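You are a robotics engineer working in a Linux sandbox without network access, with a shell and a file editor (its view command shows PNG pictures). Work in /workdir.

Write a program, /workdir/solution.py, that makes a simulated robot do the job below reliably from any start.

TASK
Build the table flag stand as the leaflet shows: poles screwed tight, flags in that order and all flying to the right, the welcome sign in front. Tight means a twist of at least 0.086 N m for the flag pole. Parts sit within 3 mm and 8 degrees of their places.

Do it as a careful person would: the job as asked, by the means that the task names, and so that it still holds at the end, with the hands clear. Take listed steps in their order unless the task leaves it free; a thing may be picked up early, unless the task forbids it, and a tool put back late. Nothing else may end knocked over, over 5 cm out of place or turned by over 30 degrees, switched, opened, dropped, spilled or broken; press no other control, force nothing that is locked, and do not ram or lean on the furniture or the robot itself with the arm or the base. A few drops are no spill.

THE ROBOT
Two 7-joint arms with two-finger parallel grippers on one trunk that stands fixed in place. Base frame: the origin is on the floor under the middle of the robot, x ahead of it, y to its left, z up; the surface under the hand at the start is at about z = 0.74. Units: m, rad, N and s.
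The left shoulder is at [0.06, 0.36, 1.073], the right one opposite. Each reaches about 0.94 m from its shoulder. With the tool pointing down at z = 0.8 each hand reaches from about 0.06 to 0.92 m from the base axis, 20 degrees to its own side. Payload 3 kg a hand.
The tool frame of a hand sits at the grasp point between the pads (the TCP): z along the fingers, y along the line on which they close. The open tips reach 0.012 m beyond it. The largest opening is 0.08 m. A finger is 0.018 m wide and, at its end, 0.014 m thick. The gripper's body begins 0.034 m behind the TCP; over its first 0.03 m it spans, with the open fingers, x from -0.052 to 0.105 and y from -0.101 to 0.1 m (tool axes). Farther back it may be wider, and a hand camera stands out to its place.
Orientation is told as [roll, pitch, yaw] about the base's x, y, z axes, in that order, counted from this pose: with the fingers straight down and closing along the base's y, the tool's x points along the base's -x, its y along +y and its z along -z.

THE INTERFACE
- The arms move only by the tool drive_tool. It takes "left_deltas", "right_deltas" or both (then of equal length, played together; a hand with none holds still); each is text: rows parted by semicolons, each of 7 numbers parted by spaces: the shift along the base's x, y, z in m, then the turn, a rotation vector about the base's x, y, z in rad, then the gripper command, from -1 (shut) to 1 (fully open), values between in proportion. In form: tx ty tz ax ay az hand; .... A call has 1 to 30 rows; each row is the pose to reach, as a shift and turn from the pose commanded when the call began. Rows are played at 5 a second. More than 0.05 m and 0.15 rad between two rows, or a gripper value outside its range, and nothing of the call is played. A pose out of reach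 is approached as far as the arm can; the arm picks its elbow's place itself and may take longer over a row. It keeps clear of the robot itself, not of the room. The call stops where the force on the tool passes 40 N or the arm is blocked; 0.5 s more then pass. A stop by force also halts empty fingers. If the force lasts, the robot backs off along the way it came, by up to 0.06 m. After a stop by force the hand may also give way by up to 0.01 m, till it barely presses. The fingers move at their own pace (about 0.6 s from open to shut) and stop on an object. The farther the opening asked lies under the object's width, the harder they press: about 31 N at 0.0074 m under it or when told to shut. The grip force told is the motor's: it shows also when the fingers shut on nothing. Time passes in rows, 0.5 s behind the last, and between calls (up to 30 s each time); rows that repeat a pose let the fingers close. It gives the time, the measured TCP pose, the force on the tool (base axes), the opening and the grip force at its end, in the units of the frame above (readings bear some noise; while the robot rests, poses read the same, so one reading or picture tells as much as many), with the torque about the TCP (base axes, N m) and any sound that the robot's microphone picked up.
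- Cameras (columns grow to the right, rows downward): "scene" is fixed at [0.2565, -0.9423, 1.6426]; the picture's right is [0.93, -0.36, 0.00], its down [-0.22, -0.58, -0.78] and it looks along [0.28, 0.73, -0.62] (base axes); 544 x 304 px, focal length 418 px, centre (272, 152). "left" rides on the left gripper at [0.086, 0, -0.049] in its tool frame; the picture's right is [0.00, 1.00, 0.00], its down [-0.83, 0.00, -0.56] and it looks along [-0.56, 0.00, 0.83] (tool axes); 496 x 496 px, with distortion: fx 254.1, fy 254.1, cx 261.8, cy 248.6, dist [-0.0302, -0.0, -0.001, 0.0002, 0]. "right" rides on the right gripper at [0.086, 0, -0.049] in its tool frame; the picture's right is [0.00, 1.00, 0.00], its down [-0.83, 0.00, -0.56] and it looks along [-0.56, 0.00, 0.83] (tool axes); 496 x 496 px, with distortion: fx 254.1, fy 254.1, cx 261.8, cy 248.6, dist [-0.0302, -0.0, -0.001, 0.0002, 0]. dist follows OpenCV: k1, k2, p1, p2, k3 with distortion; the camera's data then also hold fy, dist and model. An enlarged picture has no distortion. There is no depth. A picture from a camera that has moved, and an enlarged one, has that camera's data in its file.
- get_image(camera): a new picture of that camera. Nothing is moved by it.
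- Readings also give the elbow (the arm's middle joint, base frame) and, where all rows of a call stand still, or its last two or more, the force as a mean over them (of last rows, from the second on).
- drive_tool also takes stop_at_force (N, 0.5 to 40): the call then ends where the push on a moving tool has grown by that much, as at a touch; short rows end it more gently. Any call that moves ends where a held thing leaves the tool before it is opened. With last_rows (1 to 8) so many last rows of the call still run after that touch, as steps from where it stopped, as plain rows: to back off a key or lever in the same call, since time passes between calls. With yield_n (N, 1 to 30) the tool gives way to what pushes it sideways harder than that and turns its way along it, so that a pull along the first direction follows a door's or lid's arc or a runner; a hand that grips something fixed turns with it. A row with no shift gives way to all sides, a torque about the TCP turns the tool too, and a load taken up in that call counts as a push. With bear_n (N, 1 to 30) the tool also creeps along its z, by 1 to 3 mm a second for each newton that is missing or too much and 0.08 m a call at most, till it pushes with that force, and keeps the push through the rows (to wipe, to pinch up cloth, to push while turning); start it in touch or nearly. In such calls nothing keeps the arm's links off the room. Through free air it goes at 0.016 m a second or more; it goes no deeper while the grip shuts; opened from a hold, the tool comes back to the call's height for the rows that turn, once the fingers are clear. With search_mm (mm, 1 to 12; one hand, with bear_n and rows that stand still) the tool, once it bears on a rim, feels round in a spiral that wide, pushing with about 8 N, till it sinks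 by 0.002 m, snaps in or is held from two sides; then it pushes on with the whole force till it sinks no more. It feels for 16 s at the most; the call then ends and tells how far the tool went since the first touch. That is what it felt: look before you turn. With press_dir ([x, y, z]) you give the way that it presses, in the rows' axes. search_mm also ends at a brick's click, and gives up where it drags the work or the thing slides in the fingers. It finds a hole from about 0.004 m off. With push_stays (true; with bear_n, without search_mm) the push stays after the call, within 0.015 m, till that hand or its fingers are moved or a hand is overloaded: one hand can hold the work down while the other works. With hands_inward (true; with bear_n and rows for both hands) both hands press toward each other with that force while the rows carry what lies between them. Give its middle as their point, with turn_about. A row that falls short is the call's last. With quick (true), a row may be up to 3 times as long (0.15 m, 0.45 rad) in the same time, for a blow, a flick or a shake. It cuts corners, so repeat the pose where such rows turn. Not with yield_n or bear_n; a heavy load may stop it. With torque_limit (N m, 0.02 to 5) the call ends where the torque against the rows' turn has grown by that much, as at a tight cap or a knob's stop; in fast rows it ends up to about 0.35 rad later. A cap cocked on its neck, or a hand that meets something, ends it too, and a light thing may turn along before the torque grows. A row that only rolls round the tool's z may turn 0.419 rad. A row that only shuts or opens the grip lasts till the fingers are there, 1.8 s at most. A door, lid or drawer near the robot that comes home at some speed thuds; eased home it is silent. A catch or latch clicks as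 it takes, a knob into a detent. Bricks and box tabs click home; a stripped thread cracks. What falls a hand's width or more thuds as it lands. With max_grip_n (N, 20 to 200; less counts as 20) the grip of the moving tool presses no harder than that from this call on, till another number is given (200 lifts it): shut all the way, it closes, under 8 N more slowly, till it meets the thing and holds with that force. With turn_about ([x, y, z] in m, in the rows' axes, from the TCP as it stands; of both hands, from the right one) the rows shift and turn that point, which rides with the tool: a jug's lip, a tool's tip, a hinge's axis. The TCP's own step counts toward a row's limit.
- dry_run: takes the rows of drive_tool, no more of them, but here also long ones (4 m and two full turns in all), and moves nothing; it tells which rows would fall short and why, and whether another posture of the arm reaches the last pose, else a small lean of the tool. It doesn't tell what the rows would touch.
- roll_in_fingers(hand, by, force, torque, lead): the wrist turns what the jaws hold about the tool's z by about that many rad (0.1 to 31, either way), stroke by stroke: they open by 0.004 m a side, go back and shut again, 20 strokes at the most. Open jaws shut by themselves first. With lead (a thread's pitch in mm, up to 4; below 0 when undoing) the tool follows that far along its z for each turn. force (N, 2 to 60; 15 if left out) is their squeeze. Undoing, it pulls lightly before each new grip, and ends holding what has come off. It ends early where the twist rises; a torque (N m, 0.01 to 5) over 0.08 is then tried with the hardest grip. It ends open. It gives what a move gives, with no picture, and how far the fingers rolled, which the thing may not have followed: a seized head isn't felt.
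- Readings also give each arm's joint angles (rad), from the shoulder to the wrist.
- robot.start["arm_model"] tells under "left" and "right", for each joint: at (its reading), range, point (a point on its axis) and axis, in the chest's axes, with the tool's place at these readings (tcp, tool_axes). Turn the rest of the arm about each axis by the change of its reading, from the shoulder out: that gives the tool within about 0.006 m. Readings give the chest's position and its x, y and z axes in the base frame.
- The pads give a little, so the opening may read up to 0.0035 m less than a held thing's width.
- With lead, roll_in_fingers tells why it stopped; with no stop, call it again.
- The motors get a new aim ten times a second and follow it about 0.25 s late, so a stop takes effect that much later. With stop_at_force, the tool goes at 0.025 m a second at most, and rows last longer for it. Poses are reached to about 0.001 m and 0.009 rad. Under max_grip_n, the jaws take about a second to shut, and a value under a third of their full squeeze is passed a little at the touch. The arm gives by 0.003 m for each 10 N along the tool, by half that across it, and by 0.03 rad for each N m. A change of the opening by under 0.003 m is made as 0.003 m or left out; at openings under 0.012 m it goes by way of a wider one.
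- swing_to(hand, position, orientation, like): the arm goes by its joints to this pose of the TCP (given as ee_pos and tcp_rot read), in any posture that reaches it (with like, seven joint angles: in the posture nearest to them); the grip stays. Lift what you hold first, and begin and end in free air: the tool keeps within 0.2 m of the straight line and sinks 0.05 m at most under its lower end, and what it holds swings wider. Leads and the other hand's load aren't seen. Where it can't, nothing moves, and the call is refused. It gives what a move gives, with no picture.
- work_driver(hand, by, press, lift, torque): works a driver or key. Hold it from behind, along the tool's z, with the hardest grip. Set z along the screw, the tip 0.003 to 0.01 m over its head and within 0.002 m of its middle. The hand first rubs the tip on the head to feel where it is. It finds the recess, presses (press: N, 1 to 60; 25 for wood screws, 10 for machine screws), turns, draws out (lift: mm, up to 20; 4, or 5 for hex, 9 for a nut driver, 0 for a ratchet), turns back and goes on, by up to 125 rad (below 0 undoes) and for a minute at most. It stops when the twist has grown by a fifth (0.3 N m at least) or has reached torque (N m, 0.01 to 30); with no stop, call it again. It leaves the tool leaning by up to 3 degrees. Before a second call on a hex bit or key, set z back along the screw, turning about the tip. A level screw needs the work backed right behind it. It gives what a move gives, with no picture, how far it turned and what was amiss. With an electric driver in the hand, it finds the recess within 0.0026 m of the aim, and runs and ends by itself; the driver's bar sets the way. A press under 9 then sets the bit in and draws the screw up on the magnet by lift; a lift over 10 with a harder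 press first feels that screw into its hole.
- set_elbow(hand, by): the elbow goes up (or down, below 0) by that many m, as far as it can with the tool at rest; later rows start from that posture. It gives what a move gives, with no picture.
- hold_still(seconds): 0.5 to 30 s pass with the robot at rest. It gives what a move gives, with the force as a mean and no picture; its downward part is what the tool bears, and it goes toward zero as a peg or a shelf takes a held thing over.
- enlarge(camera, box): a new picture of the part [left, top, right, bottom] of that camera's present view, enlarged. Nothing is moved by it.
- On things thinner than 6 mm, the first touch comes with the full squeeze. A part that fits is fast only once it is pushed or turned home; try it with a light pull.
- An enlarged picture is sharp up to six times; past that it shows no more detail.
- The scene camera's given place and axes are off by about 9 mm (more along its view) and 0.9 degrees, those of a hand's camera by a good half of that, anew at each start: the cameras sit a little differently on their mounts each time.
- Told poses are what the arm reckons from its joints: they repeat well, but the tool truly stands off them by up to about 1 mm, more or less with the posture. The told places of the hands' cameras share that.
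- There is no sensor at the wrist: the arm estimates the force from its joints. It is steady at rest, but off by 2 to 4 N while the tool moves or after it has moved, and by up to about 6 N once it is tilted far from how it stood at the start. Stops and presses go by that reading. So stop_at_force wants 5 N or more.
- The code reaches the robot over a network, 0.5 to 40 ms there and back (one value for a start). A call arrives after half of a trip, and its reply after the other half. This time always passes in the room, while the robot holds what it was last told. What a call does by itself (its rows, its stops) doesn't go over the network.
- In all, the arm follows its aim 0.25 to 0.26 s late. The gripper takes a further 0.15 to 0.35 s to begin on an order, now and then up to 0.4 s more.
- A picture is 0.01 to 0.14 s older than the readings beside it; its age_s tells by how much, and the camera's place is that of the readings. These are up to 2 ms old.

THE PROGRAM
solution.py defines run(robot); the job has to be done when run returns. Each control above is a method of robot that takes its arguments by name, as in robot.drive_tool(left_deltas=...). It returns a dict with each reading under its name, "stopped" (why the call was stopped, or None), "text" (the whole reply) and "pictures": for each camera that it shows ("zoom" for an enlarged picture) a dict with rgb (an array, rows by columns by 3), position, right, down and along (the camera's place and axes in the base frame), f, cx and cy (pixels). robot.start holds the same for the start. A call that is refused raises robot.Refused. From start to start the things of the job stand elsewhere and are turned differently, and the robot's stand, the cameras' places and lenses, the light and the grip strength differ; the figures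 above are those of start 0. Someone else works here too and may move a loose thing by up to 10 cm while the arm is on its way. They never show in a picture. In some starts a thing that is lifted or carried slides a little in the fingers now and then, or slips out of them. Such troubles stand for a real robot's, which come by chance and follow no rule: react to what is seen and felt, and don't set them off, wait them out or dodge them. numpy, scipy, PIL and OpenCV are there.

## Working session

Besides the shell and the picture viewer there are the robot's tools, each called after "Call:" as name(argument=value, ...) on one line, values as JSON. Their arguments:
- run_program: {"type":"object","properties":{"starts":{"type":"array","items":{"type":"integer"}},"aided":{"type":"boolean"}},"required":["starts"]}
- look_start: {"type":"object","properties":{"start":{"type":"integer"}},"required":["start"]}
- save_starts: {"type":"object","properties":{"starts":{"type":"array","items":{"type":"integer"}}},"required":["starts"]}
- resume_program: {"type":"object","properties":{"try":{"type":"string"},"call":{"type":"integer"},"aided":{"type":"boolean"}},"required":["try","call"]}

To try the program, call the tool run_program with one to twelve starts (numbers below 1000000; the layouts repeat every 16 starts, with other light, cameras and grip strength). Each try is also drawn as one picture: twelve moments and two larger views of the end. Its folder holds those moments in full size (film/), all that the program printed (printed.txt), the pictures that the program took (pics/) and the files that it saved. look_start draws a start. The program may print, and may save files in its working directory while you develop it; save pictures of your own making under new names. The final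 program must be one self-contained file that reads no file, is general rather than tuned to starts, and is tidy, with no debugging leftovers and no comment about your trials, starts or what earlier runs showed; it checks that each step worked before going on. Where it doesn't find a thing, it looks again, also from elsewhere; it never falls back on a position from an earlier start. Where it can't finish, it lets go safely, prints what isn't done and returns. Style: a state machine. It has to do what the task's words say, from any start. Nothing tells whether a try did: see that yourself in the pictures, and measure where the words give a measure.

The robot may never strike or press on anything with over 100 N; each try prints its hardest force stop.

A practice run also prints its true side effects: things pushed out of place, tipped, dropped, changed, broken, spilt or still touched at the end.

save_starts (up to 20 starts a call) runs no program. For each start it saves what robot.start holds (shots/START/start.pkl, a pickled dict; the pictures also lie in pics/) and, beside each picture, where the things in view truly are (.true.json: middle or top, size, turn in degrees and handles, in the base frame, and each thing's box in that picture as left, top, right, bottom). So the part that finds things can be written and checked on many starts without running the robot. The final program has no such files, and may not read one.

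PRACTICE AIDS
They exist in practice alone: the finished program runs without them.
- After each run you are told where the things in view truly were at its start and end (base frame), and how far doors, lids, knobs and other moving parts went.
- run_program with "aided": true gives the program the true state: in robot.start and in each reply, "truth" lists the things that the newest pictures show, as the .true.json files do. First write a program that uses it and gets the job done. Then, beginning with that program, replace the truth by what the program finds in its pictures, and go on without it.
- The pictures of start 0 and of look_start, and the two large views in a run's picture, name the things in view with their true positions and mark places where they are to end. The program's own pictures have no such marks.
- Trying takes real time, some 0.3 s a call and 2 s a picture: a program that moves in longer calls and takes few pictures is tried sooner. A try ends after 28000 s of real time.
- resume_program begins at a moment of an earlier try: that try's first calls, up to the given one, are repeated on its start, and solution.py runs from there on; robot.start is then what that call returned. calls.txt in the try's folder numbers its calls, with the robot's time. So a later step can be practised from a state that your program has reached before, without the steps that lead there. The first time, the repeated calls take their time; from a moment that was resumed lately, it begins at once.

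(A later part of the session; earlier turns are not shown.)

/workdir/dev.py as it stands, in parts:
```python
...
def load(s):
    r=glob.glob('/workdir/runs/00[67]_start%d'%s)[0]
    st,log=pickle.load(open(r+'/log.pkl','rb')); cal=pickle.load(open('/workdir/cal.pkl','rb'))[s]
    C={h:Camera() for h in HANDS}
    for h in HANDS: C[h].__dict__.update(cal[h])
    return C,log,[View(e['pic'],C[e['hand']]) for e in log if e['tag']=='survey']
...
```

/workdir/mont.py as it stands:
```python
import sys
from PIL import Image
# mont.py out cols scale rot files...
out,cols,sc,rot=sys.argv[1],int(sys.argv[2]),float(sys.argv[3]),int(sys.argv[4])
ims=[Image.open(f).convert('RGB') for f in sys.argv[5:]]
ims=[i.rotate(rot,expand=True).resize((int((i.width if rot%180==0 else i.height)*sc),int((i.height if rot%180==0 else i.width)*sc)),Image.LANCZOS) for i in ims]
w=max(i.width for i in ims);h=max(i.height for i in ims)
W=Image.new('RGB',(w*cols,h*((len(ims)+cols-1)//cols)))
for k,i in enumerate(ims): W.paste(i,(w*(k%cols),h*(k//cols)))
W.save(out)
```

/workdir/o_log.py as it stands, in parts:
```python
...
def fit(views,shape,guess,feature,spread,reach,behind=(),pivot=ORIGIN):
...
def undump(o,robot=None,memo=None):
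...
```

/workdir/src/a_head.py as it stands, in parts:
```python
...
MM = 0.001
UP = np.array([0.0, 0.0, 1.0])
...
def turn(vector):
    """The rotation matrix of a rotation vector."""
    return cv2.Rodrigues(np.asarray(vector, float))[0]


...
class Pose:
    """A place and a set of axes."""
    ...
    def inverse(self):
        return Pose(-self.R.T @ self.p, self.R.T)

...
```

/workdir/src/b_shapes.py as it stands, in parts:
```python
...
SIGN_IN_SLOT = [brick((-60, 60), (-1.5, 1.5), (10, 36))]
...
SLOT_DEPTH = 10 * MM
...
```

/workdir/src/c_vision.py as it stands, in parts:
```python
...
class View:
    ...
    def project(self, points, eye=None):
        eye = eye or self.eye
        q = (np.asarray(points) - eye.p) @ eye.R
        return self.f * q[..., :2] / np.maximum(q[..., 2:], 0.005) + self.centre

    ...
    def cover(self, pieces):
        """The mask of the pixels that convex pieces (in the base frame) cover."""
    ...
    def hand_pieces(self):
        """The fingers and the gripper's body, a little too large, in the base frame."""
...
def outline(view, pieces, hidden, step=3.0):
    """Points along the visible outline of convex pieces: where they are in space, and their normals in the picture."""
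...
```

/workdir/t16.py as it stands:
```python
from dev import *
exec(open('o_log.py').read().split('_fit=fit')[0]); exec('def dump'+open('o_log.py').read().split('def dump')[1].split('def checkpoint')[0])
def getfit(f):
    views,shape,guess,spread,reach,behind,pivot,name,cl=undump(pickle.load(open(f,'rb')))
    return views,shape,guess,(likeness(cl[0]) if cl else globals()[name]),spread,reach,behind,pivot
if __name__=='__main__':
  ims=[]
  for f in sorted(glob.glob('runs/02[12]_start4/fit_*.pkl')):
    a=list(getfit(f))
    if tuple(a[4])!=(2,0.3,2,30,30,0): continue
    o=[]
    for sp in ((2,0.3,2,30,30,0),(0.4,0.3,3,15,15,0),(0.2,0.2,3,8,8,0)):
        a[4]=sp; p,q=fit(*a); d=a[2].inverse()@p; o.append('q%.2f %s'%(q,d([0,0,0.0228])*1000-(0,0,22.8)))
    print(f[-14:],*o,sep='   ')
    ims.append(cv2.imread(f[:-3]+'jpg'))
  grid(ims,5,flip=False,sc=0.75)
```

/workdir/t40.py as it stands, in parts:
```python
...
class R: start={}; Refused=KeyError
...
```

Call:
run_program(starts=[4,5,14,104], aided=true)

```text
start 4: the program ran to its end; ended at 623 s after 322 calls; force stops 0; side effects: none; picture: runs/059_start4/film.png
truly, at the start (base frame, m): weighted flag base middle [0.508, 0.063, 0.764], turned -94.0 degrees; rosette middle [0.769, 0.058, 0.744], turned 90.0 degrees; table flag middle [0.82, -0.078, 0.784], turned -94.0 degrees; ball finial middle [0.637, -0.221, 0.755], turned -29.0 degrees; rosette middle [0.64, 0.57, 0.744], turned -47.0 degrees; table flag middle [0.78, -0.075, 0.784], turned -94.0 degrees; ball finial middle [0.581, -0.193, 0.755], turned 134.0 degrees; rosette middle [0.534, 0.409, 0.744], turned 35.0 degrees; table flag middle [0.74, -0.073, 0.784], turned -94.0 degrees; ball finial middle [0.731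, -0.234, 0.755], turned 157.0 degrees; rosette middle [0.386, 0.277, 0.744], turned 59.0 degrees; table flag middle [0.7, -0.07, 0.784], turned -94.0 degrees; ball finial middle [0.451, -0.266, 0.755], turned 25.0 degrees; welcome sign middle [0.655, -0.073, 0.764], turned -94.0 degrees; flag pole middle [0.66, 0.457, 0.839], turned 98.0 degrees; flag pole middle [0.729, 0.466, 0.839], turned 98.0 degrees
truly, at the end (base frame, m): weighted flag base middle [0.508, 0.063, 0.764], turned -94.0 degrees; rosette middle [0.513, 0.013, 0.774], turned 115.0 degrees; table flag middle [0.82, -0.078, 0.784], turned -94.0 degrees; ball finial middle [0.637, -0.221, 0.755], turned -29.0 degrees; rosette middle [0.64, 0.57, 0.744], turned -47.0 degrees; table flag middle [0.78, -0.075, 0.784], turned -94.0 degrees; ball finial middle [0.581, -0.193, 0.755], turned 134.0 degrees; rosette middle [0.534, 0.409, 0.744], turned 35.0 degrees; table flag middle [0.74, -0.073, 0.784], turned -94.0 degrees; ball finial middle [0.731, -0.234, 0.755], turned 157.0 degrees; rosette middle [0.52, 0.112, 0.774], turned 123.0 degrees; table flag middle [0.7, -0.07, 0.784], turned -94.0 degrees; ball finial middle [0.451, -0.266, 0.755], turned 25.0 degrees; welcome sign middle [0.478, 0.066, 0.778], turned -94.0 degrees; flag pole middle [0.66, 0.457, 0.839], turned 98.0 degrees; flag pole middle [0.729, 0.466, 0.839], turned 98.0 degrees
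                                                                                                                                                                                                                                                                                                                                                                                                                                                                                                                                                                                                                                                                                                                                                                                                                                                                                                                                                                                                                                                                                                                                                                                                                                                                                                                                                                                                                                                                                                                                                                                                                                                                                                                                                                                                                                                                                                                                             
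SUM 322 17 w569 first (4, np.float64(0.0), np.float64(1.9), 0.778); F+1 (7, np.float64(0.0), np.float64(1.9), 0.778); nl (0, np.float64(-0.8), np.float64(-0.1), 0.778); F-1 (10, np.float64(-0.7), np.float64(-2.1), 0.778); nl (10, np.float64(-0.7), np.float64(-2.1), 0.778); nl (10, np.float64(-0.7), np.float64(-2.1), 0.778); nl (4, np.float64(0.0), np.float64(1.9), 0.778); F+1 (7, np.float64(0.0), np.float64(1.9), 0.778); nl (0, np.float64(-0.8), np.float64(-0.1), 0.778); F-1 (10, np.float64(-0.7), np.float64(-2.1), 0.778); nl (10, np.float64(-0.7), np.float64(-2.1), 0.778); nl (0, np.float64(-0.9), np.float64(0.9), 0.778)

start 5: the program ran to its end; ended at 778 s after 412 calls; force stops 0; side effects: none; picture: runs/059_start5/film.png
truly, at the start (base frame, m): weighted flag base middle [0.529, 0.207, 0.764], turned -99.0 degrees; rosette middle [0.651, 0.321, 0.744], turned 83.0 degrees; table flag middle [0.815, 0.03, 0.784], turned -81.0 degrees; ball finial middle [0.518, -0.094, 0.755], turned 101.0 degrees; rosette middle [0.755, 0.259, 0.744], turned 58.0 degrees; table flag middle [0.775, 0.024, 0.784], turned -81.0 degrees; ball finial middle [0.686, 0.149, 0.755], turned 94.0 degrees; rosette middle [0.756, 0.173, 0.744], turned 23.0 degrees; table flag middle [0.736, 0.019, 0.784], turned -81.0 degrees; ball finial middle [0.506, -0.045, 0.755], turned 150.0 degrees; rosette middle [0.816, -0.134, 0.744], turned 175.0 degrees; table flag middle [0.696, 0.013, 0.784], turned -81.0 degrees; ball finial middle [0.736, -0.141, 0.755], turned 37.0 degrees; welcome sign middle [0.653, 0.001, 0.764], turned -81.0 degrees; flag pole middle [0.643, 0.546, 0.839], turned 81.0 degrees; flag pole middle [0.712, 0.534, 0.839], turned 81.0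 degrees
truly, at the end (base frame, m): weighted flag base middle [0.529, 0.207, 0.764], turned -99.0 degrees; rosette middle [0.651, 0.321, 0.744], turned 83.0 degrees; table flag middle [0.815, 0.03, 0.784], turned -81.0 degrees; ball finial middle [0.518, -0.094, 0.755], turned 101.0 degrees; rosette middle [0.544, 0.255, 0.774], turned 178.0 degrees; table flag middle [0.775, 0.024, 0.784], turned -81.0 degrees; ball finial middle [0.686, 0.149, 0.755], turned 94.0 degrees; rosette middle [0.529, 0.157, 0.774], turned 13.0 degrees; table flag middle [0.736, 0.019, 0.784], turned -81.0 degrees; ball finial middle [0.506, -0.045, 0.755], turned 150.0 degrees; rosette middle [0.816, -0.134, 0.744], turned 175.0 degrees; table flag middle [0.696, 0.013, 0.784], turned -81.0 degrees; ball finial middle [0.736, -0.141, 0.755], turned 37.0 degrees; welcome sign middle [0.499, 0.213, 0.778], turned -99.0 degrees; flag pole middle [0.643, 0.546, 0.839], turned 81.0 degrees; flag pole middle [0.712, 0.534, 0.839], turned 81.0 degrees
                                                                                                                                                                                                                                                                                                                                                                                                                                                                                                                                                                                                                                                                                                                                                                                                                                                                                                                                                                                                                                                                                                                                                                                                                                                                                                                                                                                                        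                                                                                                                                                                                                                                                                                                                                                                                                                                                                                                                                                             
SUM 412 17 w682 90!FIT rosette: slip; first (5, np.float64(-1.4), np.float64(1.4), 0.778); F+1 (5, np.float64(-1.4), np.float64(1.4), 0.778); F-1 (10, np.float64(-0.8), np.float64(-2.5), 0.778); nl (10, np.float64(-0.8), np.float64(-2.5), 0.778); nl (10, np.float64(-0.8), np.float64(-2.5), 0.778); nl (0, np.float64(-1.2), np.float64(0.4), 0.778); F+1 (3, np.float64(-1.4), np.float64(1.4), 0.778); F-1 (10, np.float64(-0.8), np.float64(-2.5), 0.778); nl (10, np.float64(-0.8), np.float64(-2.5), 0.778); nl (10, np.float64(-0.8), np.float64(-2.5), 0.778); nl (0, np.float64(-1.2), np.float64(0.4), 0.778)

start 14: the program ran to its end; ended at 743 s after 358 calls; force stops 0; side effects: none; picture: runs/059_start14/film.png
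truly, at the start (base frame, m): weighted flag base middle [0.517, 0.092, 0.764], turned -21.0 degrees; rosette middle [0.518, 0.276, 0.744], turned 73.0 degrees; table flag middle [0.773, -0.125, 0.784], turned -91.0 degrees; ball finial middle [0.592, -0.24, 0.755], turned 111.0 degrees; rosette middle [0.711, 0.281, 0.744], turned 53.0 degrees; table flag middle [0.733, -0.125, 0.784], turned -91.0 degrees; ball finial middle [0.752, -0.002, 0.755], turned 6.0 degrees; rosette middle [0.639, 0.281, 0.744], turned 38.0 degrees; table flag middle [0.693, -0.125, 0.784], turned -91.0 degrees; ball finial middle [0.741, 0.082, 0.755], turned -93.0 degrees; rosette middle [0.802, 0.161, 0.744], turned 115.0 degrees; table flag middle [0.653, -0.124, 0.784], turned -91.0 degrees; ball finial middle [0.544, -0.121, 0.755], turned -33.0 degrees; welcome sign middle [0.608, -0.129, 0.764], turned -91.0 degrees; flag pole middle [0.626, 0.471, 0.839], turned 100.0 degrees; flag pole middle [0.694, 0.484, 0.839], turned 100.0 degrees
truly, at the end (base frame, m): weighted flag base middle [0.517, 0.092, 0.764], turned -21.0 degrees; rosette middle [0.473, 0.118, 0.774], turned 83.0 degrees; table flag middle [0.773, -0.125, 0.784], turned -91.0 degrees; ball finial middle [0.592, -0.24, 0.755], turned 111.0 degrees; rosette middle [0.711, 0.281, 0.744], turned 53.0 degrees; table flag middle [0.733, -0.125, 0.784], turned -91.0 degrees; ball finial middle [0.752, -0.002, 0.755], turned 6.0 degrees; rosette middle [0.639, 0.281, 0.744], turned 38.0 degrees; table flag middle [0.693, -0.125, 0.784], turned -91.0 degrees; ball finial middle [0.741, 0.082, 0.755], turned -93.0 degrees; rosette middle [0.566, 0.08, 0.774], turned 47.0 degrees; table flag middle [0.653, -0.124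, 0.784], turned -91.0 degrees; ball finial middle [0.544, -0.121, 0.755], turned -33.0 degrees; welcome sign middle [0.507, 0.064, 0.778], turned -21.0 degrees; flag pole middle [0.626, 0.471, 0.839], turned 100.0 degrees; flag pole middle [0.694, 0.484, 0.839], turned 100.0 degrees
                                                                                                                                                                                                                                                                                                                                                                                                                                                                                                                                                                                                                                                                                                                                                                                                                                                                                                                                                                                                                                                                                                                                                                                                                                                                                                                                                                                                                                                                                                                                                                                                                                                                                                                                                                                                                                                                                                                                                                                                                                                                                                              
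SUM 358 17 w648 first (4, np.float64(0.7), np.float64(1.3), 0.778); F+1 (10, np.float64(0.3), np.float64(2.2), 0.778); nr (0, np.float64(0.5), np.float64(-0.9), 0.778); F-1 (9, np.float64(0.8), np.float64(-1.9), 0.778); nr (0, np.float64(1.1), np.float64(0.3), 0.778); F+1 (10, np.float64(0.3), np.float64(2.2), 0.778); nr (0, np.float64(0.5), np.float64(-0.9), 0.778); F-1 (9, np.float64(0.8), np.float64(-1.9), 0.778); nr (0, np.float64(0.7), np.float64(1.3), 0.778)

start 104: the program ran to its end; ended at 663 s after 339 calls; force stops 0; side effects: none; picture: runs/059_start104/film.png
truly, at the start (base frame, m): weighted flag base middle [0.565, 0.1, 0.764], turned -90.0 degrees; rosette middle [0.699, 0.16, 0.744], turned -140.0 degrees; table flag middle [0.821, -0.168, 0.784], turned -92.0 degrees; ball finial middle [0.361, 0.008, 0.755], turned -153.0 degrees; rosette middle [0.476, -0.011, 0.744], turned -75.0 degrees; table flag middle [0.781, -0.167, 0.784], turned -92.0 degrees; ball finial middle [0.709, 0.071, 0.755], turned 173.0 degrees; rosette middle [0.756, -0.002, 0.744], turned -84.0 degrees; table flag middle [0.741, -0.165, 0.784], turned -92.0 degrees; ball finial middle [0.475, -0.06, 0.755], turned 43.0 degrees; rosette middle [0.68, -0.047, 0.744], turned -122.0 degrees; table flag middle [0.701, -0.164, 0.784], turned -92.0 degrees; ball finial middle [0.629, -0.272, 0.755], turned -147.0 degrees; welcome sign middle [0.656, -0.168, 0.764], turned -92.0 degrees; flag pole middle [0.562, 0.473, 0.839], turned 50.0 degrees; flag pole middle [0.616, 0.429, 0.839], turned 50.0 degrees
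truly, at the end (base frame, m): weighted flag base middle [0.565, 0.1, 0.764], turned -90.0 degrees; rosette middle [0.699, 0.16, 0.744], turned -140.0 degrees; table flag middle [0.821, -0.168, 0.784], turned -92.0 degrees; ball finial middle [0.361, 0.008, 0.755], turned -153.0 degrees; rosette middle [0.573, 0.15, 0.774], turned -105.0 degrees; table flag middle [0.781, -0.167, 0.784], turned -92.0 degrees; ball finial middle [0.709, 0.071, 0.755], turned 173.0 degrees; rosette middle [0.573, 0.051, 0.774], turned -38.0 degrees; table flag middle [0.741, -0.165, 0.784], turned -92.0 degrees; ball finial middle [0.475, -0.06, 0.755], turned 43.0 degrees; rosette middle [0.68, -0.047, 0.744], turned -122.0 degrees; table flag middle [0.701, -0.164, 0.784], turned -92.0 degrees; ball finial middle [0.629, -0.272, 0.755], turned -147.0 degrees; welcome sign middle [0.535, 0.099, 0.778], turned -90.0 degrees; flag pole middle [0.562, 0.473, 0.839], turned 50.0 degrees; flag pole middle [0.616, 0.429, 0.839], turned 50.0 degrees
                                                                                                                                                                                                                                                                                                                                                                                                                                                                                                                                                                                                                                                                                                                                                                                                                                                                                                                                                                                                                                                                                                                                                                                                                                                                                                                                                                                                           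                                                                                                                                                                                                                                                                                                                                                                                                                                                                                                                                                                                              
SUM 339 17 w604 first (0, np.float64(1.0), np.float64(0.0), 0.778); F+1 (7, np.float64(1.0), np.float64(2.0), 0.778); nr (9, np.float64(1.0), np.float64(2.0), 0.778); nr (6, np.float64(1.0), np.float64(-2.0), 0.778); F-1 (10, np.float64(1.0), np.float64(-2.0), 0.778); nl (10, np.float64(1.0), np.float64(-2.0), 0.778); nl (0, np.float64(1.0), np.float64(1.0), 0.778); F+1 (5, np.float64(1.0), np.float64(1.0), 0.778); F-1 (10, np.float64(1.0), np.float64(-2.0), 0.778); nl (10, np.float64(1.0), np.float64(-2.0), 0.778); nl (0, np.float64(1.0), np.float64(1.0), 0.778)
```

```bash
cd /workdir; sed -n 1,12p t50.py; grep -n "^def fit" -B28 -A48 src/c_vision.py | cut -d- -f2- | cut -c1-200; grep -n "def feature" -A14 src/g_scene.py | cut -d- -f2-
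```

```text
from t40 import *
import json,os
from PIL import Image
def pic(f):
    d=json.load(open(f[:-3]+'json')); d['rgb']=np.array(Image.open(f).convert('RGB')); return d
def calviews(run,k0,cam):
    fs=sorted(glob.glob('runs/%s/pics/*_zoom.png'%run),key=lambda f:int(os.path.basename(f).split('_')[0]))[k0:k0+10]
    vs=[View(pic(f),cam) for f in fs]
    return [vs[:3],vs[3:6]]+[[v] for v in vs[6:]]
if __name__=='__main__':
    j=job('runs/044_start19/job_053.pkl'); sc=j.scene; arm=j.arms[0]
    G=calviews('044_start19',8,arm.camera)
    offsets = np.arange(-reach, reach + 1) / reach
    dislike = 0.03 * (offsets[:, None] ** 2 + offsets ** 2)
    spokes = pixels - pixels.mean(0)
    count = min(6, int(stretch * np.abs(spokes).max() / 3))
    tries = []
    for share in np.linspace(-1, 1, 2 * count + 1) * bool(count):
        stretched = pixels + share * min(stretch, 0.2) * spokes
        spots = np.round(stretched / 2).astype(int) + border
        low, high = spots.min(0), spots.max(0) + 1
        template = np.zeros((high[1] - low[1], high[0] - low[0], 2), np.float32)
        np.add.at(template, (spots[:, 1] - low[1], spots[:, 0] - low[0]), inward)
        window = slope[low[1] - reach:high[1] + reach, low[0] - reach:high[0] + reach]
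        _, score, _, corner = cv2.minMaxLoc(cv2.matchTemplate(window, template, cv2.TM_CCORR) - dislike)
        tries.append((score - 0.02 * share ** 2, stretched + 2 * (np.array(corner) - reach)))
    return max(tries, key=lambda scored: scored[0])[1]


def nearest_edges(feature, pixels, normals, reach):
    """How far along each normal the feature falls off most steeply, and by how much."""
    steps = np.arange(-reach - 1.5, reach + 1.6, 0.5)
    spots = (pixels[:, None] + normals[:, None] * steps[:, None]).astype(np.float32)
    profile = cv2.remap(feature, spots[..., 0], spots[..., 1], cv2.INTER_CUBIC, borderMode=cv2.BORDER_REPLICATE)
    fall = profile[:, :-4] - profile[:, 4:]
    k = fall[:, 1:-1].argmax(1) + 1
    before, peak, after = (fall[np.arange(len(k)), k + j] for j in (-1, 0, 1))
    return steps[k + 2] + 0.5 * np.clip(0.5 * (before - after) / np.minimum(before - 2 * peak + after, -1e-6), -1, 1), peak


162:def fit(views, shape, guess, feature, spread, reach, behind=(), pivot=ORIGIN):
    """Lays a shape's outline onto pictures.

    spread tells how far (mm, mrad) the pose may differ from the guess, along and about the axes of the pivot,
    a pose in the shape's frame; reach is how far off the guess may look; behind lists pieces that hide the shape.
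    Returns the pose and the share of the outline that has an edge under it.
    """
    spread = np.maximum(np.array(spread, float), 1e-3)
    maps = [feature(*view.tints()).astype(np.float32) for view in views]
    eyes = [view.eye for view in views]
    masks = [cv2.dilate(view.cover(view.hand_pieces() + list(behind)), np.ones((7, 7), np.uint8)) for view in views]
    anchor = guess @ pivot

    def posed(x):
        return anchor.nudged(x[:6] * spread * MM) @ pivot.inverse()

    def misfit(x, matches):
        pose = posed(x)
        gaps = [weight * (((view.project(pose(own), eye) - spots) * normals).sum(1) + x[6])
                for view, eye, own, normals, spots, weight in matches]
        return np.concatenate(gaps)

    x = np.zeros(7)
    for window in (None, 7, 4, 3, 3):
        pose, matches, hits = posed(x), [], []
        for view, eye, picture, mask in zip(views, eyes, maps, masks):
            points, normals = outline(view, [pose(piece) for piece in shape], mask)
            if len(points) < 12:
                continue
            pixels, scale = view.project(points), view.scale(points.mean(0))
            if window is None:
                depth = min(reach, MM * np.linalg.norm(spread[:3] * (view.eye.R[:, 2] @ anchor.R)))
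                spots = best_overlay(picture, pixels, normals, reach * scale, depth * scale / view.f)
                weight = np.ones(len(pixels))
            else:
                grain = max(1.0, 0.18 * MM * scale)
                offset, strength = nearest_edges(picture, pixels, normals, round(window * grain))
                spots = pixels + normals * offset[:, None]
                miss = (offset - x[6]) / grain
                weight = ramp(strength, 0.02, 0.10) / np.sqrt(1 + (miss / (0.35 * window)) ** 2)
                hits.extend((strength > 0.04) & (np.abs(miss) < 1.6))
            matches.append((view, eye, pose.inverse()(points), normals, spots, weight * min(1.0, 6 / math.sqrt(len(points)))))
        if len(matches) < len(views) / 2:
            return guess, 0.0
        x = least_squares(lambda y: np.r_[misfit(y, matches), y], x, max_nfev=8).x
    return posed(x), float(np.mean(hits))


def edge_on_sign(view, pose):
65:    def feature(self):
        """What sets it off from its background."""
        return likeness(FLAG_TINTS[self.colour]) if self.colour else steel if self.kind == "sign" else brass

    @property
    def golden(self):
        return self.kind in ("stud", "rosette", "pole", "finial") or self.colour == "yellow"


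class Scene:
    def __init__(self):
        self.things = []
        self.clutter = np.zeros((0, 3))
        self.wall = np.zeros((0, 3))
        self.front = 0.0        # the near edge of the part of the table that is in use
```

```bash
cd /workdir && head -12 t40.py; grep -n "^def steel" -A6 src/*.py | cut -d- -f2-; cat > t83.py <<'EOF'
from t50 import *
import sys
from multiprocessing import Pool
def est(view,seat,spread,leans=(0,0.17,-0.17),feature=steel,reach=6):
    pivot=Pose(SLOT_DEPTH/2*UP); fits=[]
    for lean in leans:
        g=seat@pivot@Pose(np.zeros(3),turn([lean,0,0]))@pivot.inverse()
        fits.append(fit([view],SIGN_IN_SLOT,g,feature,spread,reach*MM,[],pivot))
    f,q=max(fits,key=lambda x:x[1]); d=(seat@pivot).inverse()((f@pivot).p)*1000
    return math.degrees(math.asin(f.R[:,2]@seat.R[:,1])),q,d,f
def one(f):
    out,seat,tr,sc=undump(pickle.load(open(f,'rb')))
    s='%s %5.0f |'%(f[14:-4],tr[0]*np.sign(tr[2]))
    for k in('side','face','edge'):
        if k in out:
            for spread in ((2,2,3,100,20,10),(2,2,0.3,100,3,10)):
                l,q,d,p=est(out[k],seat,spread); s+=' %5.1f q%.2f y%4.1f h%4.1f'%(l,q,d[1],d[2])
            v=out[k]; im=v.rgb[...,::-1].copy(); P,_=outline(v,[p(x) for x in SIGN_IN_SLOT],v.cover(v.hand_pieces()),7.0)
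            for x in v.project(P): cv2.circle(im,tuple(np.round(x).astype(int)),1,(255,0,255),-1)
            cv2.putText(im,'%s %s'%(f[14:-4],tr[0]*np.sign(tr[2])),(5,22),0,0.7,(255,255,255),2); cv2.imwrite('pics/tilt_%s_%s.jpg'%(f[14:-4].replace('/tilt',''),k),im)
        s+=' |'
    return s
if __name__=='__main__':
    with Pool(4) as P: print('\n'.join(P.map(one,sorted(glob.glob('runs/059*/tilt_*.pkl')))))
EOF
time python t83.py
```

```text
from t16 import *
class R: start={}; Refused=KeyError
def job(f):
    j=undump(pickle.load(open(f,'rb')),R)
    for t in j.scene.things: t.__dict__={**Thing('pole',None).__dict__,**t.__dict__}
    return j
def show(sc,arms,kinds=None,always=False):
    P=Planner(sc,arms)
    for t in sc.fallen():
        if kinds and t.kind not in kinds: continue
        t0=time.time(); p=P.rescue(t); t1=time.time()
        print(t.kind,t.colour or '',t.points.mean(0),'lean %.0f'%math.degrees(t.pose.lean),'cost %.1f %.1fs'%(p.cost,t1-t0),end=' ')
src/c_vision.py:91:def steel(a, b, light):
92-    return light - 1.5 * np.clip(b, -0.1, 0.4)
93-
94-
95-def likeness(tint):
96-    """A feature that is highest where the picture has this tint."""
97-    return lambda a, b, light: -np.minimum(np.hypot(a - tint[0], b - tint[1]), 0.8)
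104/tilt_178     0 |   3.7 q0.95 y-0.1 h-1.2  -5.2 q0.94 y 3.3 h 0.5 |   3.9 q0.99 y-0.1 h-1.8   4.7 q0.97 y-1.1 h-0.1 |   2.6 q0.91 y-0.1 h-0.1   2.8 q0.91 y-0.2 h-0.0 |
104/tilt_192     7 |   3.0 q0.94 y 1.9 h-4.4   0.9 q0.94 y 4.1 h 0.0 |   3.7 q0.98 y 2.4 h 1.3   3.1 q0.98 y 3.2 h 0.1 |   8.5 q0.97 y 0.5 h 0.1   8.7 q0.97 y 0.5 h-0.1 |
104/tilt_211     9 |   4.2 q0.95 y 1.7 h-4.2  18.5 q0.83 y-3.1 h 0.3 |   4.7 q0.98 y 2.6 h 1.2   4.2 q0.98 y 3.3 h 0.1 |   9.9 q0.96 y 0.4 h 0.0  10.2 q0.97 y 0.4 h-0.1 |
104/tilt_234    -6 |  -3.8 q0.98 y 0.1 h-0.8  -2.7 q0.96 y-0.8 h-0.2 |  -3.9 q1.00 y 0.1 h-1.0  -3.4 q1.00 y-0.5 h-0.0 |  -4.5 q0.99 y-0.1 h 0.4  -4.6 q0.99 y-0.0 h-0.0 |
104/tilt_257   -10 |  -7.2 q0.97 y 2.0 h-2.4  -8.2 q0.96 y-0.0 h-0.1 |  -8.9 q1.00 y 0.6 h-0.7  -8.5 q0.99 y 0.2 h 0.0 |  -9.2 q1.00 y 0.1 h 1.3  -9.2 q0.99 y 0.3 h 0.1 |
104/tilt_269   -10 |  -6.7 q0.96 y 2.0 h-2.7  -7.1 q0.96 y-0.5 h-0.2 |  -8.0 q1.00 y 0.4 h-0.7  -7.9 q0.99 y 0.0 h-0.0 |  -8.4 q1.00 y-0.1 h 1.1  -8.5 q1.00 y 0.1 h 0.0 |
104/tilt_279     0 |  -5.1 q0.92 y 2.9 h-4.1   2.0 q0.96 y 0.8 h-0.1 |   5.8 q0.96 y-0.4 h-1.8   6.5 q0.94 y-1.6 h 0.2 |   1.3 q0.82 y 0.8 h 0.5   1.3 q0.80 y 0.9 h 0.0 |
104/tilt_291     5 |  -0.9 q0.90 y 2.6 h-3.7  13.9 q0.86 y-2.0 h 0.2 |   1.5 q0.98 y 2.8 h 1.4   0.9 q0.98 y 3.6 h 0.1 |   6.0 q0.98 y 0.7 h 0.3   5.9 q0.97 y 0.7 h-0.0 |
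104/tilt_311   -10 |  -7.1 q0.96 y 2.0 h-2.7  -7.5 q0.96 y-0.5 h-0.2 |  -8.8 q1.00 y 0.6 h-0.8  -8.4 q1.00 y 0.1 h-0.0 |  -9.0 q1.00 y 0.3 h 1.4  -9.0 q1.00 y 0.5 h 0.1 |
104/tilt_325   -10 |  -6.8 q0.97 y 2.0 h-2.7  -7.3 q0.96 y-0.5 h-0.2 |  -8.1 q1.00 y 0.4 h-0.6  -8.0 q1.00 y 0.1 h-0.0 |  -8.4 q1.00 y 0.1 h 1.4  -8.4 q0.99 y 0.4 h 0.1 |
104/tilt_337     0 |   5.2 q0.92 y-0.2 h-1.1   7.3 q0.89 y-1.7 h-0.2 |  -2.2 q0.98 y 2.4 h 1.2  -2.8 q0.98 y 3.2 h 0.1 |   1.4 q0.85 y 0.7 h 0.5   1.4 q0.84 y 0.8 h 0.0 |
14/tilt_179     4 |  -1.8 q0.93 y 2.1 h-3.8  11.9 q0.92 y-2.6 h 0.3 |   0.8 q0.97 y 2.0 h 1.2   0.4 q0.98 y 2.6 h 0.0 |   5.8 q1.00 y 0.4 h-1.4   6.4 q0.99 y-0.1 h-0.0 |
14/tilt_198    10 |  11.5 q0.94 y 0.5 h-0.3  11.9 q0.94 y 0.3 h-0.2 |  12.4 q0.94 y-0.1 h-0.6   6.0 q0.97 y 2.9 h-0.4 |  13.1 q0.99 y-0.5 h-1.8  13.8 q0.97 y-1.2 h 0.1 |
14/tilt_222    -0 |   3.2 q0.91 y-0.7 h-0.9   3.9 q0.89 y-1.7 h-0.2 |  -2.3 q0.98 y 1.0 h 1.1  -2.7 q0.98 y 1.6 h 0.0 |   1.8 q0.99 y-0.2 h-2.1   2.2 q0.98 y-0.8 h-0.1 |
14/tilt_246    -9 |  -7.3 q0.98 y 0.1 h-0.6  -6.8 q0.97 y-0.5 h-0.2 |  -8.2 q1.00 y 0.2 h-0.5  -8.0 q1.00 y-0.1 h-0.0 |  -8.3 q0.99 y 0.4 h-1.7  -8.5 q0.99 y 0.1 h-0.0 |
14/tilt_269     0 |  -5.6 q0.93 y 2.2 h-3.9   7.3 q0.90 y-2.5 h 0.2 |   2.0 q0.99 y 0.2 h-0.5  -2.6 q0.98 y 2.4 h 0.0 |   2.0 q1.00 y 0.5 h-1.4   2.3 q0.99 y 0.1 h-0.0 |
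14/tilt_292    10 |   5.1 q0.90 y 1.2 h-3.8  12.4 q0.94 y 0.2 h-0.1 |  12.4 q0.94 y-0.0 h-0.7  12.9 q0.91 y-0.4 h 0.0 |  13.2 q0.99 y-0.6 h-1.7  13.8 q0.97 y-1.2 h 0.1 |
14/tilt_313    -0 |   2.7 q0.93 y-0.5 h-0.9   3.7 q0.90 y-1.5 h-0.2 |   1.9 q0.99 y-0.7 h-0.9   2.3 q0.99 y-1.2 h-0.1 |   1.6 q0.99 y-0.4 h-1.8   2.3 q0.98 y-1.1 h 0.1 |
14/tilt_337    -9 |  -7.5 q0.98 y 0.0 h-0.7  -6.7 q0.97 y-0.6 h-0.2 |  -7.9 q1.00 y-0.0 h-0.4  -7.6 q1.00 y-0.2 h-0.0 |  -8.4 q0.99 y 0.1 h-0.9  -8.2 q0.97 y-0.1 h-0.0 |
14/tilt_356     0 |  -5.5 q0.93 y 2.5 h-3.9   7.6 q0.92 y-2.3 h 0.2 |  -2.2 q0.98 y 1.9 h 1.3  -2.6 q0.98 y 2.6 h 0.0 |   2.1 q1.00 y 0.7 h-1.4   2.5 q0.98 y 0.3 h-0.0 |
4/tilt_183     4 |  11.3 q0.90 y 0.3 h-0.8  13.4 q0.89 y-1.2 h 0.1 |   5.8 q1.00 y 0.9 h 0.1   5.6 q1.00 y 1.0 h-0.0 |   4.9 q0.99 y 1.7 h-0.1   5.1 q0.98 y 1.6 h-0.0 |
4/tilt_193     7 |   2.6 q0.91 y 2.9 h-3.6   9.8 q0.92 y 1.7 h-0.0 |   3.8 q0.98 y 2.8 h 1.8   3.0 q0.98 y 3.9 h 0.1 |   8.7 q0.97 y 1.3 h-0.4   8.8 q0.98 y 1.2 h-0.2 |
4/tilt_207    -0 |  -6.3 q0.95 y 3.2 h 2.2  -6.2 q0.93 y 4.6 h 0.9 |   2.5 q1.00 y 0.2 h-0.8   2.8 q1.00 y-0.3 h-0.0 |   2.0 q0.99 y 0.6 h 0.2   1.9 q0.99 y 0.7 h-0.0 |
4/tilt_222   -10 |  -6.8 q0.96 y 3.0 h-2.1  -8.4 q0.97 y 1.1 h 0.1 |  -8.3 q1.00 y 0.5 h 0.1  -8.4 q1.00 y 0.6 h 0.0 |  -9.0 q1.00 y 0.9 h 0.9  -9.0 q1.00 y 1.0 h 0.2 |
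4/tilt_233   -10 |  -6.0 q0.94 y 2.5 h-2.1  -8.2 q0.94 y 0.9 h 0.1 |  -8.7 q1.00 y 0.8 h-0.1  -8.5 q0.99 y 0.7 h 0.0 |  -9.0 q0.99 y 1.3 h 0.5  -9.0 q0.99 y 1.4 h 0.2 |
4/tilt_247   -10 |  -5.7 q0.95 y 3.0 h-1.9  -7.6 q0.95 y 1.4 h 0.2 |  -8.1 q1.00 y 0.6 h-0.5  -7.7 q1.00 y 0.2 h-0.0 |  -8.1 q0.99 y 0.8 h 1.0  -8.2 q0.98 y 1.0 h 0.2 |
4/tilt_257     4 |   6.0 q0.93 y 1.8 h 0.1   6.8 q0.93 y 1.7 h-0.0 |   6.2 q1.00 y 1.0 h-0.6   6.5 q1.00 y 0.7 h-0.0 |   5.9 q0.99 y 1.1 h-0.4   6.0 q0.98 y 1.0 h-0.0 |
4/tilt_270     7 |   0.5 q0.88 y 2.8 h-3.3  -0.2 q0.92 y 5.8 h 0.2 |   3.7 q0.98 y 2.6 h 1.7   2.9 q0.98 y 3.6 h 0.1 |   8.6 q0.97 y 1.2 h-0.4   8.8 q0.98 y 1.1 h-0.2 |
4/tilt_281    -0 |  -6.1 q0.94 y 3.8 h 1.0  -6.2 q0.93 y 4.1 h 0.8 |   2.6 q0.99 y-0.3 h-0.6   3.0 q0.99 y-0.7 h 0.1 |   1.8 q0.99 y 0.1 h-0.1   1.7 q0.99 y 0.2 h-0.0 |
4/tilt_296   -10 |  -6.3 q0.96 y 2.7 h-2.0  -8.4 q0.96 y 1.0 h 0.2 |  -8.3 q1.00 y 0.4 h-0.1  -8.3 q1.00 y 0.4 h-0.0 |  -8.9 q1.00 y 0.8 h 0.8  -8.9 q1.00 y 1.0 h 0.2 |
4/tilt_310   -10 |  -6.4 q0.95 y 2.9 h-2.3  -8.0 q0.97 y 0.9 h 0.1 |  -8.2 q1.00 y 0.7 h-0.4  -7.8 q1.00 y 0.4 h-0.0 |  -8.2 q0.99 y 0.7 h 0.8  -8.3 q0.99 y 0.9 h 0.2 |
4/tilt_320     0 |  -6.0 q0.93 y 4.5 h 1.6   8.4 q0.90 y-0.7 h-0.1 |  -2.6 q0.98 y 2.9 h 1.5   2.2 q0.96 y 1.1 h-0.0 |   1.5 q0.97 y 1.5 h-0.5   1.6 q0.97 y 1.3 h-0.0 |
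5/tilt_228     5 |  11.0 q0.93 y-1.0 h-0.7  15.1 q0.85 y-2.9 h 0.3 |   7.5 q1.00 y 0.8 h-0.4   7.9 q1.00 y 0.5 h-0.1 |   7.2 q0.99 y 0.6 h-0.3   7.7 q0.99 y 0.5 h-0.0 |
5/tilt_246     5 |  -0.7 q0.88 y 1.9 h-3.6  14.9 q0.84 y-2.8 h 0.3 |   7.9 q1.00 y 0.4 h-0.2   8.0 q1.00 y 0.3 h-0.1 |   7.5 q0.99 y 0.6 h-0.1   7.9 q0.99 y 0.4 h-0.1 |
5/tilt_257   -10 |  -6.9 q0.95 y 1.5 h-2.6  -7.7 q0.95 y-0.7 h-0.3 |  -8.7 q1.00 y 0.6 h 0.3  -8.8 q1.00 y 0.8 h 0.0 |  -9.2 q0.98 y 0.6 h 1.5  -8.9 q0.99 y 0.7 h 0.1 |
5/tilt_278   -10 |  -6.3 q0.96 y 1.6 h-2.6  -7.3 q0.95 y-0.6 h-0.2 |  -8.7 q1.00 y 0.6 h 0.1  -8.7 q1.00 y 0.6 h 0.1 |  -9.0 q0.98 y 0.2 h 1.4  -8.9 q0.98 y 0.5 h 0.1 |
5/tilt_299   -10 |  -7.1 q0.94 y 1.7 h-2.3  -7.7 q0.95 y-0.4 h-0.2 |  -9.0 q1.00 y 0.6 h-0.1  -9.0 q1.00 y 0.5 h 0.1 |  -8.8 q0.98 y 0.8 h-0.8  -9.2 q0.98 y 0.8 h 0.1 |
5/tilt_321     0 |  -5.3 q0.90 y 2.6 h-4.0  -5.0 q0.91 y 3.8 h 0.6 |   1.9 q1.00 y 1.3 h-0.0   1.9 q1.00 y 1.2 h-0.0 |   2.0 q0.98 y 0.9 h 0.2   2.2 q0.99 y 0.9 h-0.1 |
5/tilt_339     3 |  -2.2 q0.88 y 2.2 h-4.3  11.9 q0.77 y-2.9 h 0.3 |   5.1 q1.00 y 1.0 h-0.3   5.3 q1.00 y 0.8 h-0.0 |   5.1 q0.99 y 0.6 h 0.2   5.4 q0.99 y 0.6 h-0.1 |
5/tilt_351   -10 |  -6.2 q0.96 y 1.6 h-2.7  -7.4 q0.94 y-0.6 h-0.2 |  -8.5 q1.00 y 0.5 h 0.0  -8.6 q0.99 y 0.5 h 0.1 |  -8.9 q0.98 y 0.4 h 1.6  -9.0 q0.98 y 0.7 h 0.1 |
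5/tilt_373   -10 |  -6.8 q0.96 y 1.8 h-2.5  -7.7 q0.93 y-0.4 h-0.2 |  -8.7 q1.00 y 0.6 h-0.2  -8.5 q1.00 y 0.4 h 0.1 |  -8.3 q0.99 y 0.5 h-0.0  -8.8 q0.98 y 0.6 h 0.1 |
5/tilt_392   -10 |  -6.2 q0.95 y 1.5 h-2.4  -7.3 q0.96 y-0.5 h-0.2 |  -8.3 q1.00 y 0.5 h 0.1  -8.3 q1.00 y 0.5 h 0.0 |  -8.7 q0.98 y 0.3 h 1.3  -8.7 q0.98 y 0.6 h 0.1 |
5/tilt_410     0 |   5.0 q0.83 y-1.4 h 0.4   7.8 q0.79 y-2.0 h 0.2 |   2.2 q1.00 y 0.9 h 0.1   1.9 q1.00 y 1.1 h-0.0 |   2.0 q0.98 y 0.9 h 0.2   2.2 q0.99 y 0.9 h-0.2 |
real	0m18.569s
user	0m34.341s
sys	0m0.358s
```

```bash
cd /workdir && grep -n "^Plan\|^NO_PLAN" -B8 -A3 src/h_plan.py | cut -d- -f2-; grep -n "def viewpoint" -A16 src/h_plan.py| cut -d- -f2-; python mont.py pics/m1.png 5 0.6 180 pics/tilt_104_{178,211,234,257,291}_edge.jpg pics/tilt_14_{198,246}_edge.jpg pics/tilt_5_{228,257,321}_edge.jpg
```

```text
        down, ahead = turn(share * angle * axis) @ grip.R[:, 2], yawed(-giver.side * heading)[:, 0]
        axes = np.c_[np.cross(ahead, -UP), ahead, -UP] @ np.array([axis, np.cross(down, axis), down])
        yield Pose([x, y, z], axes) @ Pose(-(grip.p + take.p) / 2)


# How a part is to be taken.  It goes to its post, or only nearer if that is None;
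# swing tells how far a flag has to be pushed round on its peg first.  For a fallen part,
# width tells how wide it is at the grasp, or end where the tool is to push it to.
230:Plan = collections.namedtuple("Plan", "cost arm thing grasp post swing width end", defaults=[None] * 7)
231:NO_PLAN = Plan(math.inf)


class Planner:
487:    def viewpoint(self, part):
        """An arm, and a pose from which it can look at a mounted part."""
        points, rated = self.scene.points(), []
        for arm, grip in itertools.product(self.arms, fitting_grips(part.kind)):
            if part.kind == "sign":
                poses = [backed(self.scene.slot @ LEANING_SIGN @ grip, 0.06)]
            else:
                poses = holds(part.kind, self.scene.seat(part.kind, part.post).raised(0.065), grip)
            rated.append((*easiest(arm, poses, WIDE[part.kind], points, 0.0), arm))
        cost, pose, arm = cheapest(rated)
        if cost == math.inf:
            raise Trouble(f"no arm can look at the {part.kind}")
        return arm, pose

    def regrasp(self, part):
        """An arm, and the pose in which it can take hold of a mounted part; a flag is taken by its panel."""
        points, seat, rated = self.scene.points(*self.scene.on_post(part.post)), self.scene.seat(part.kind, part.post), []
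```

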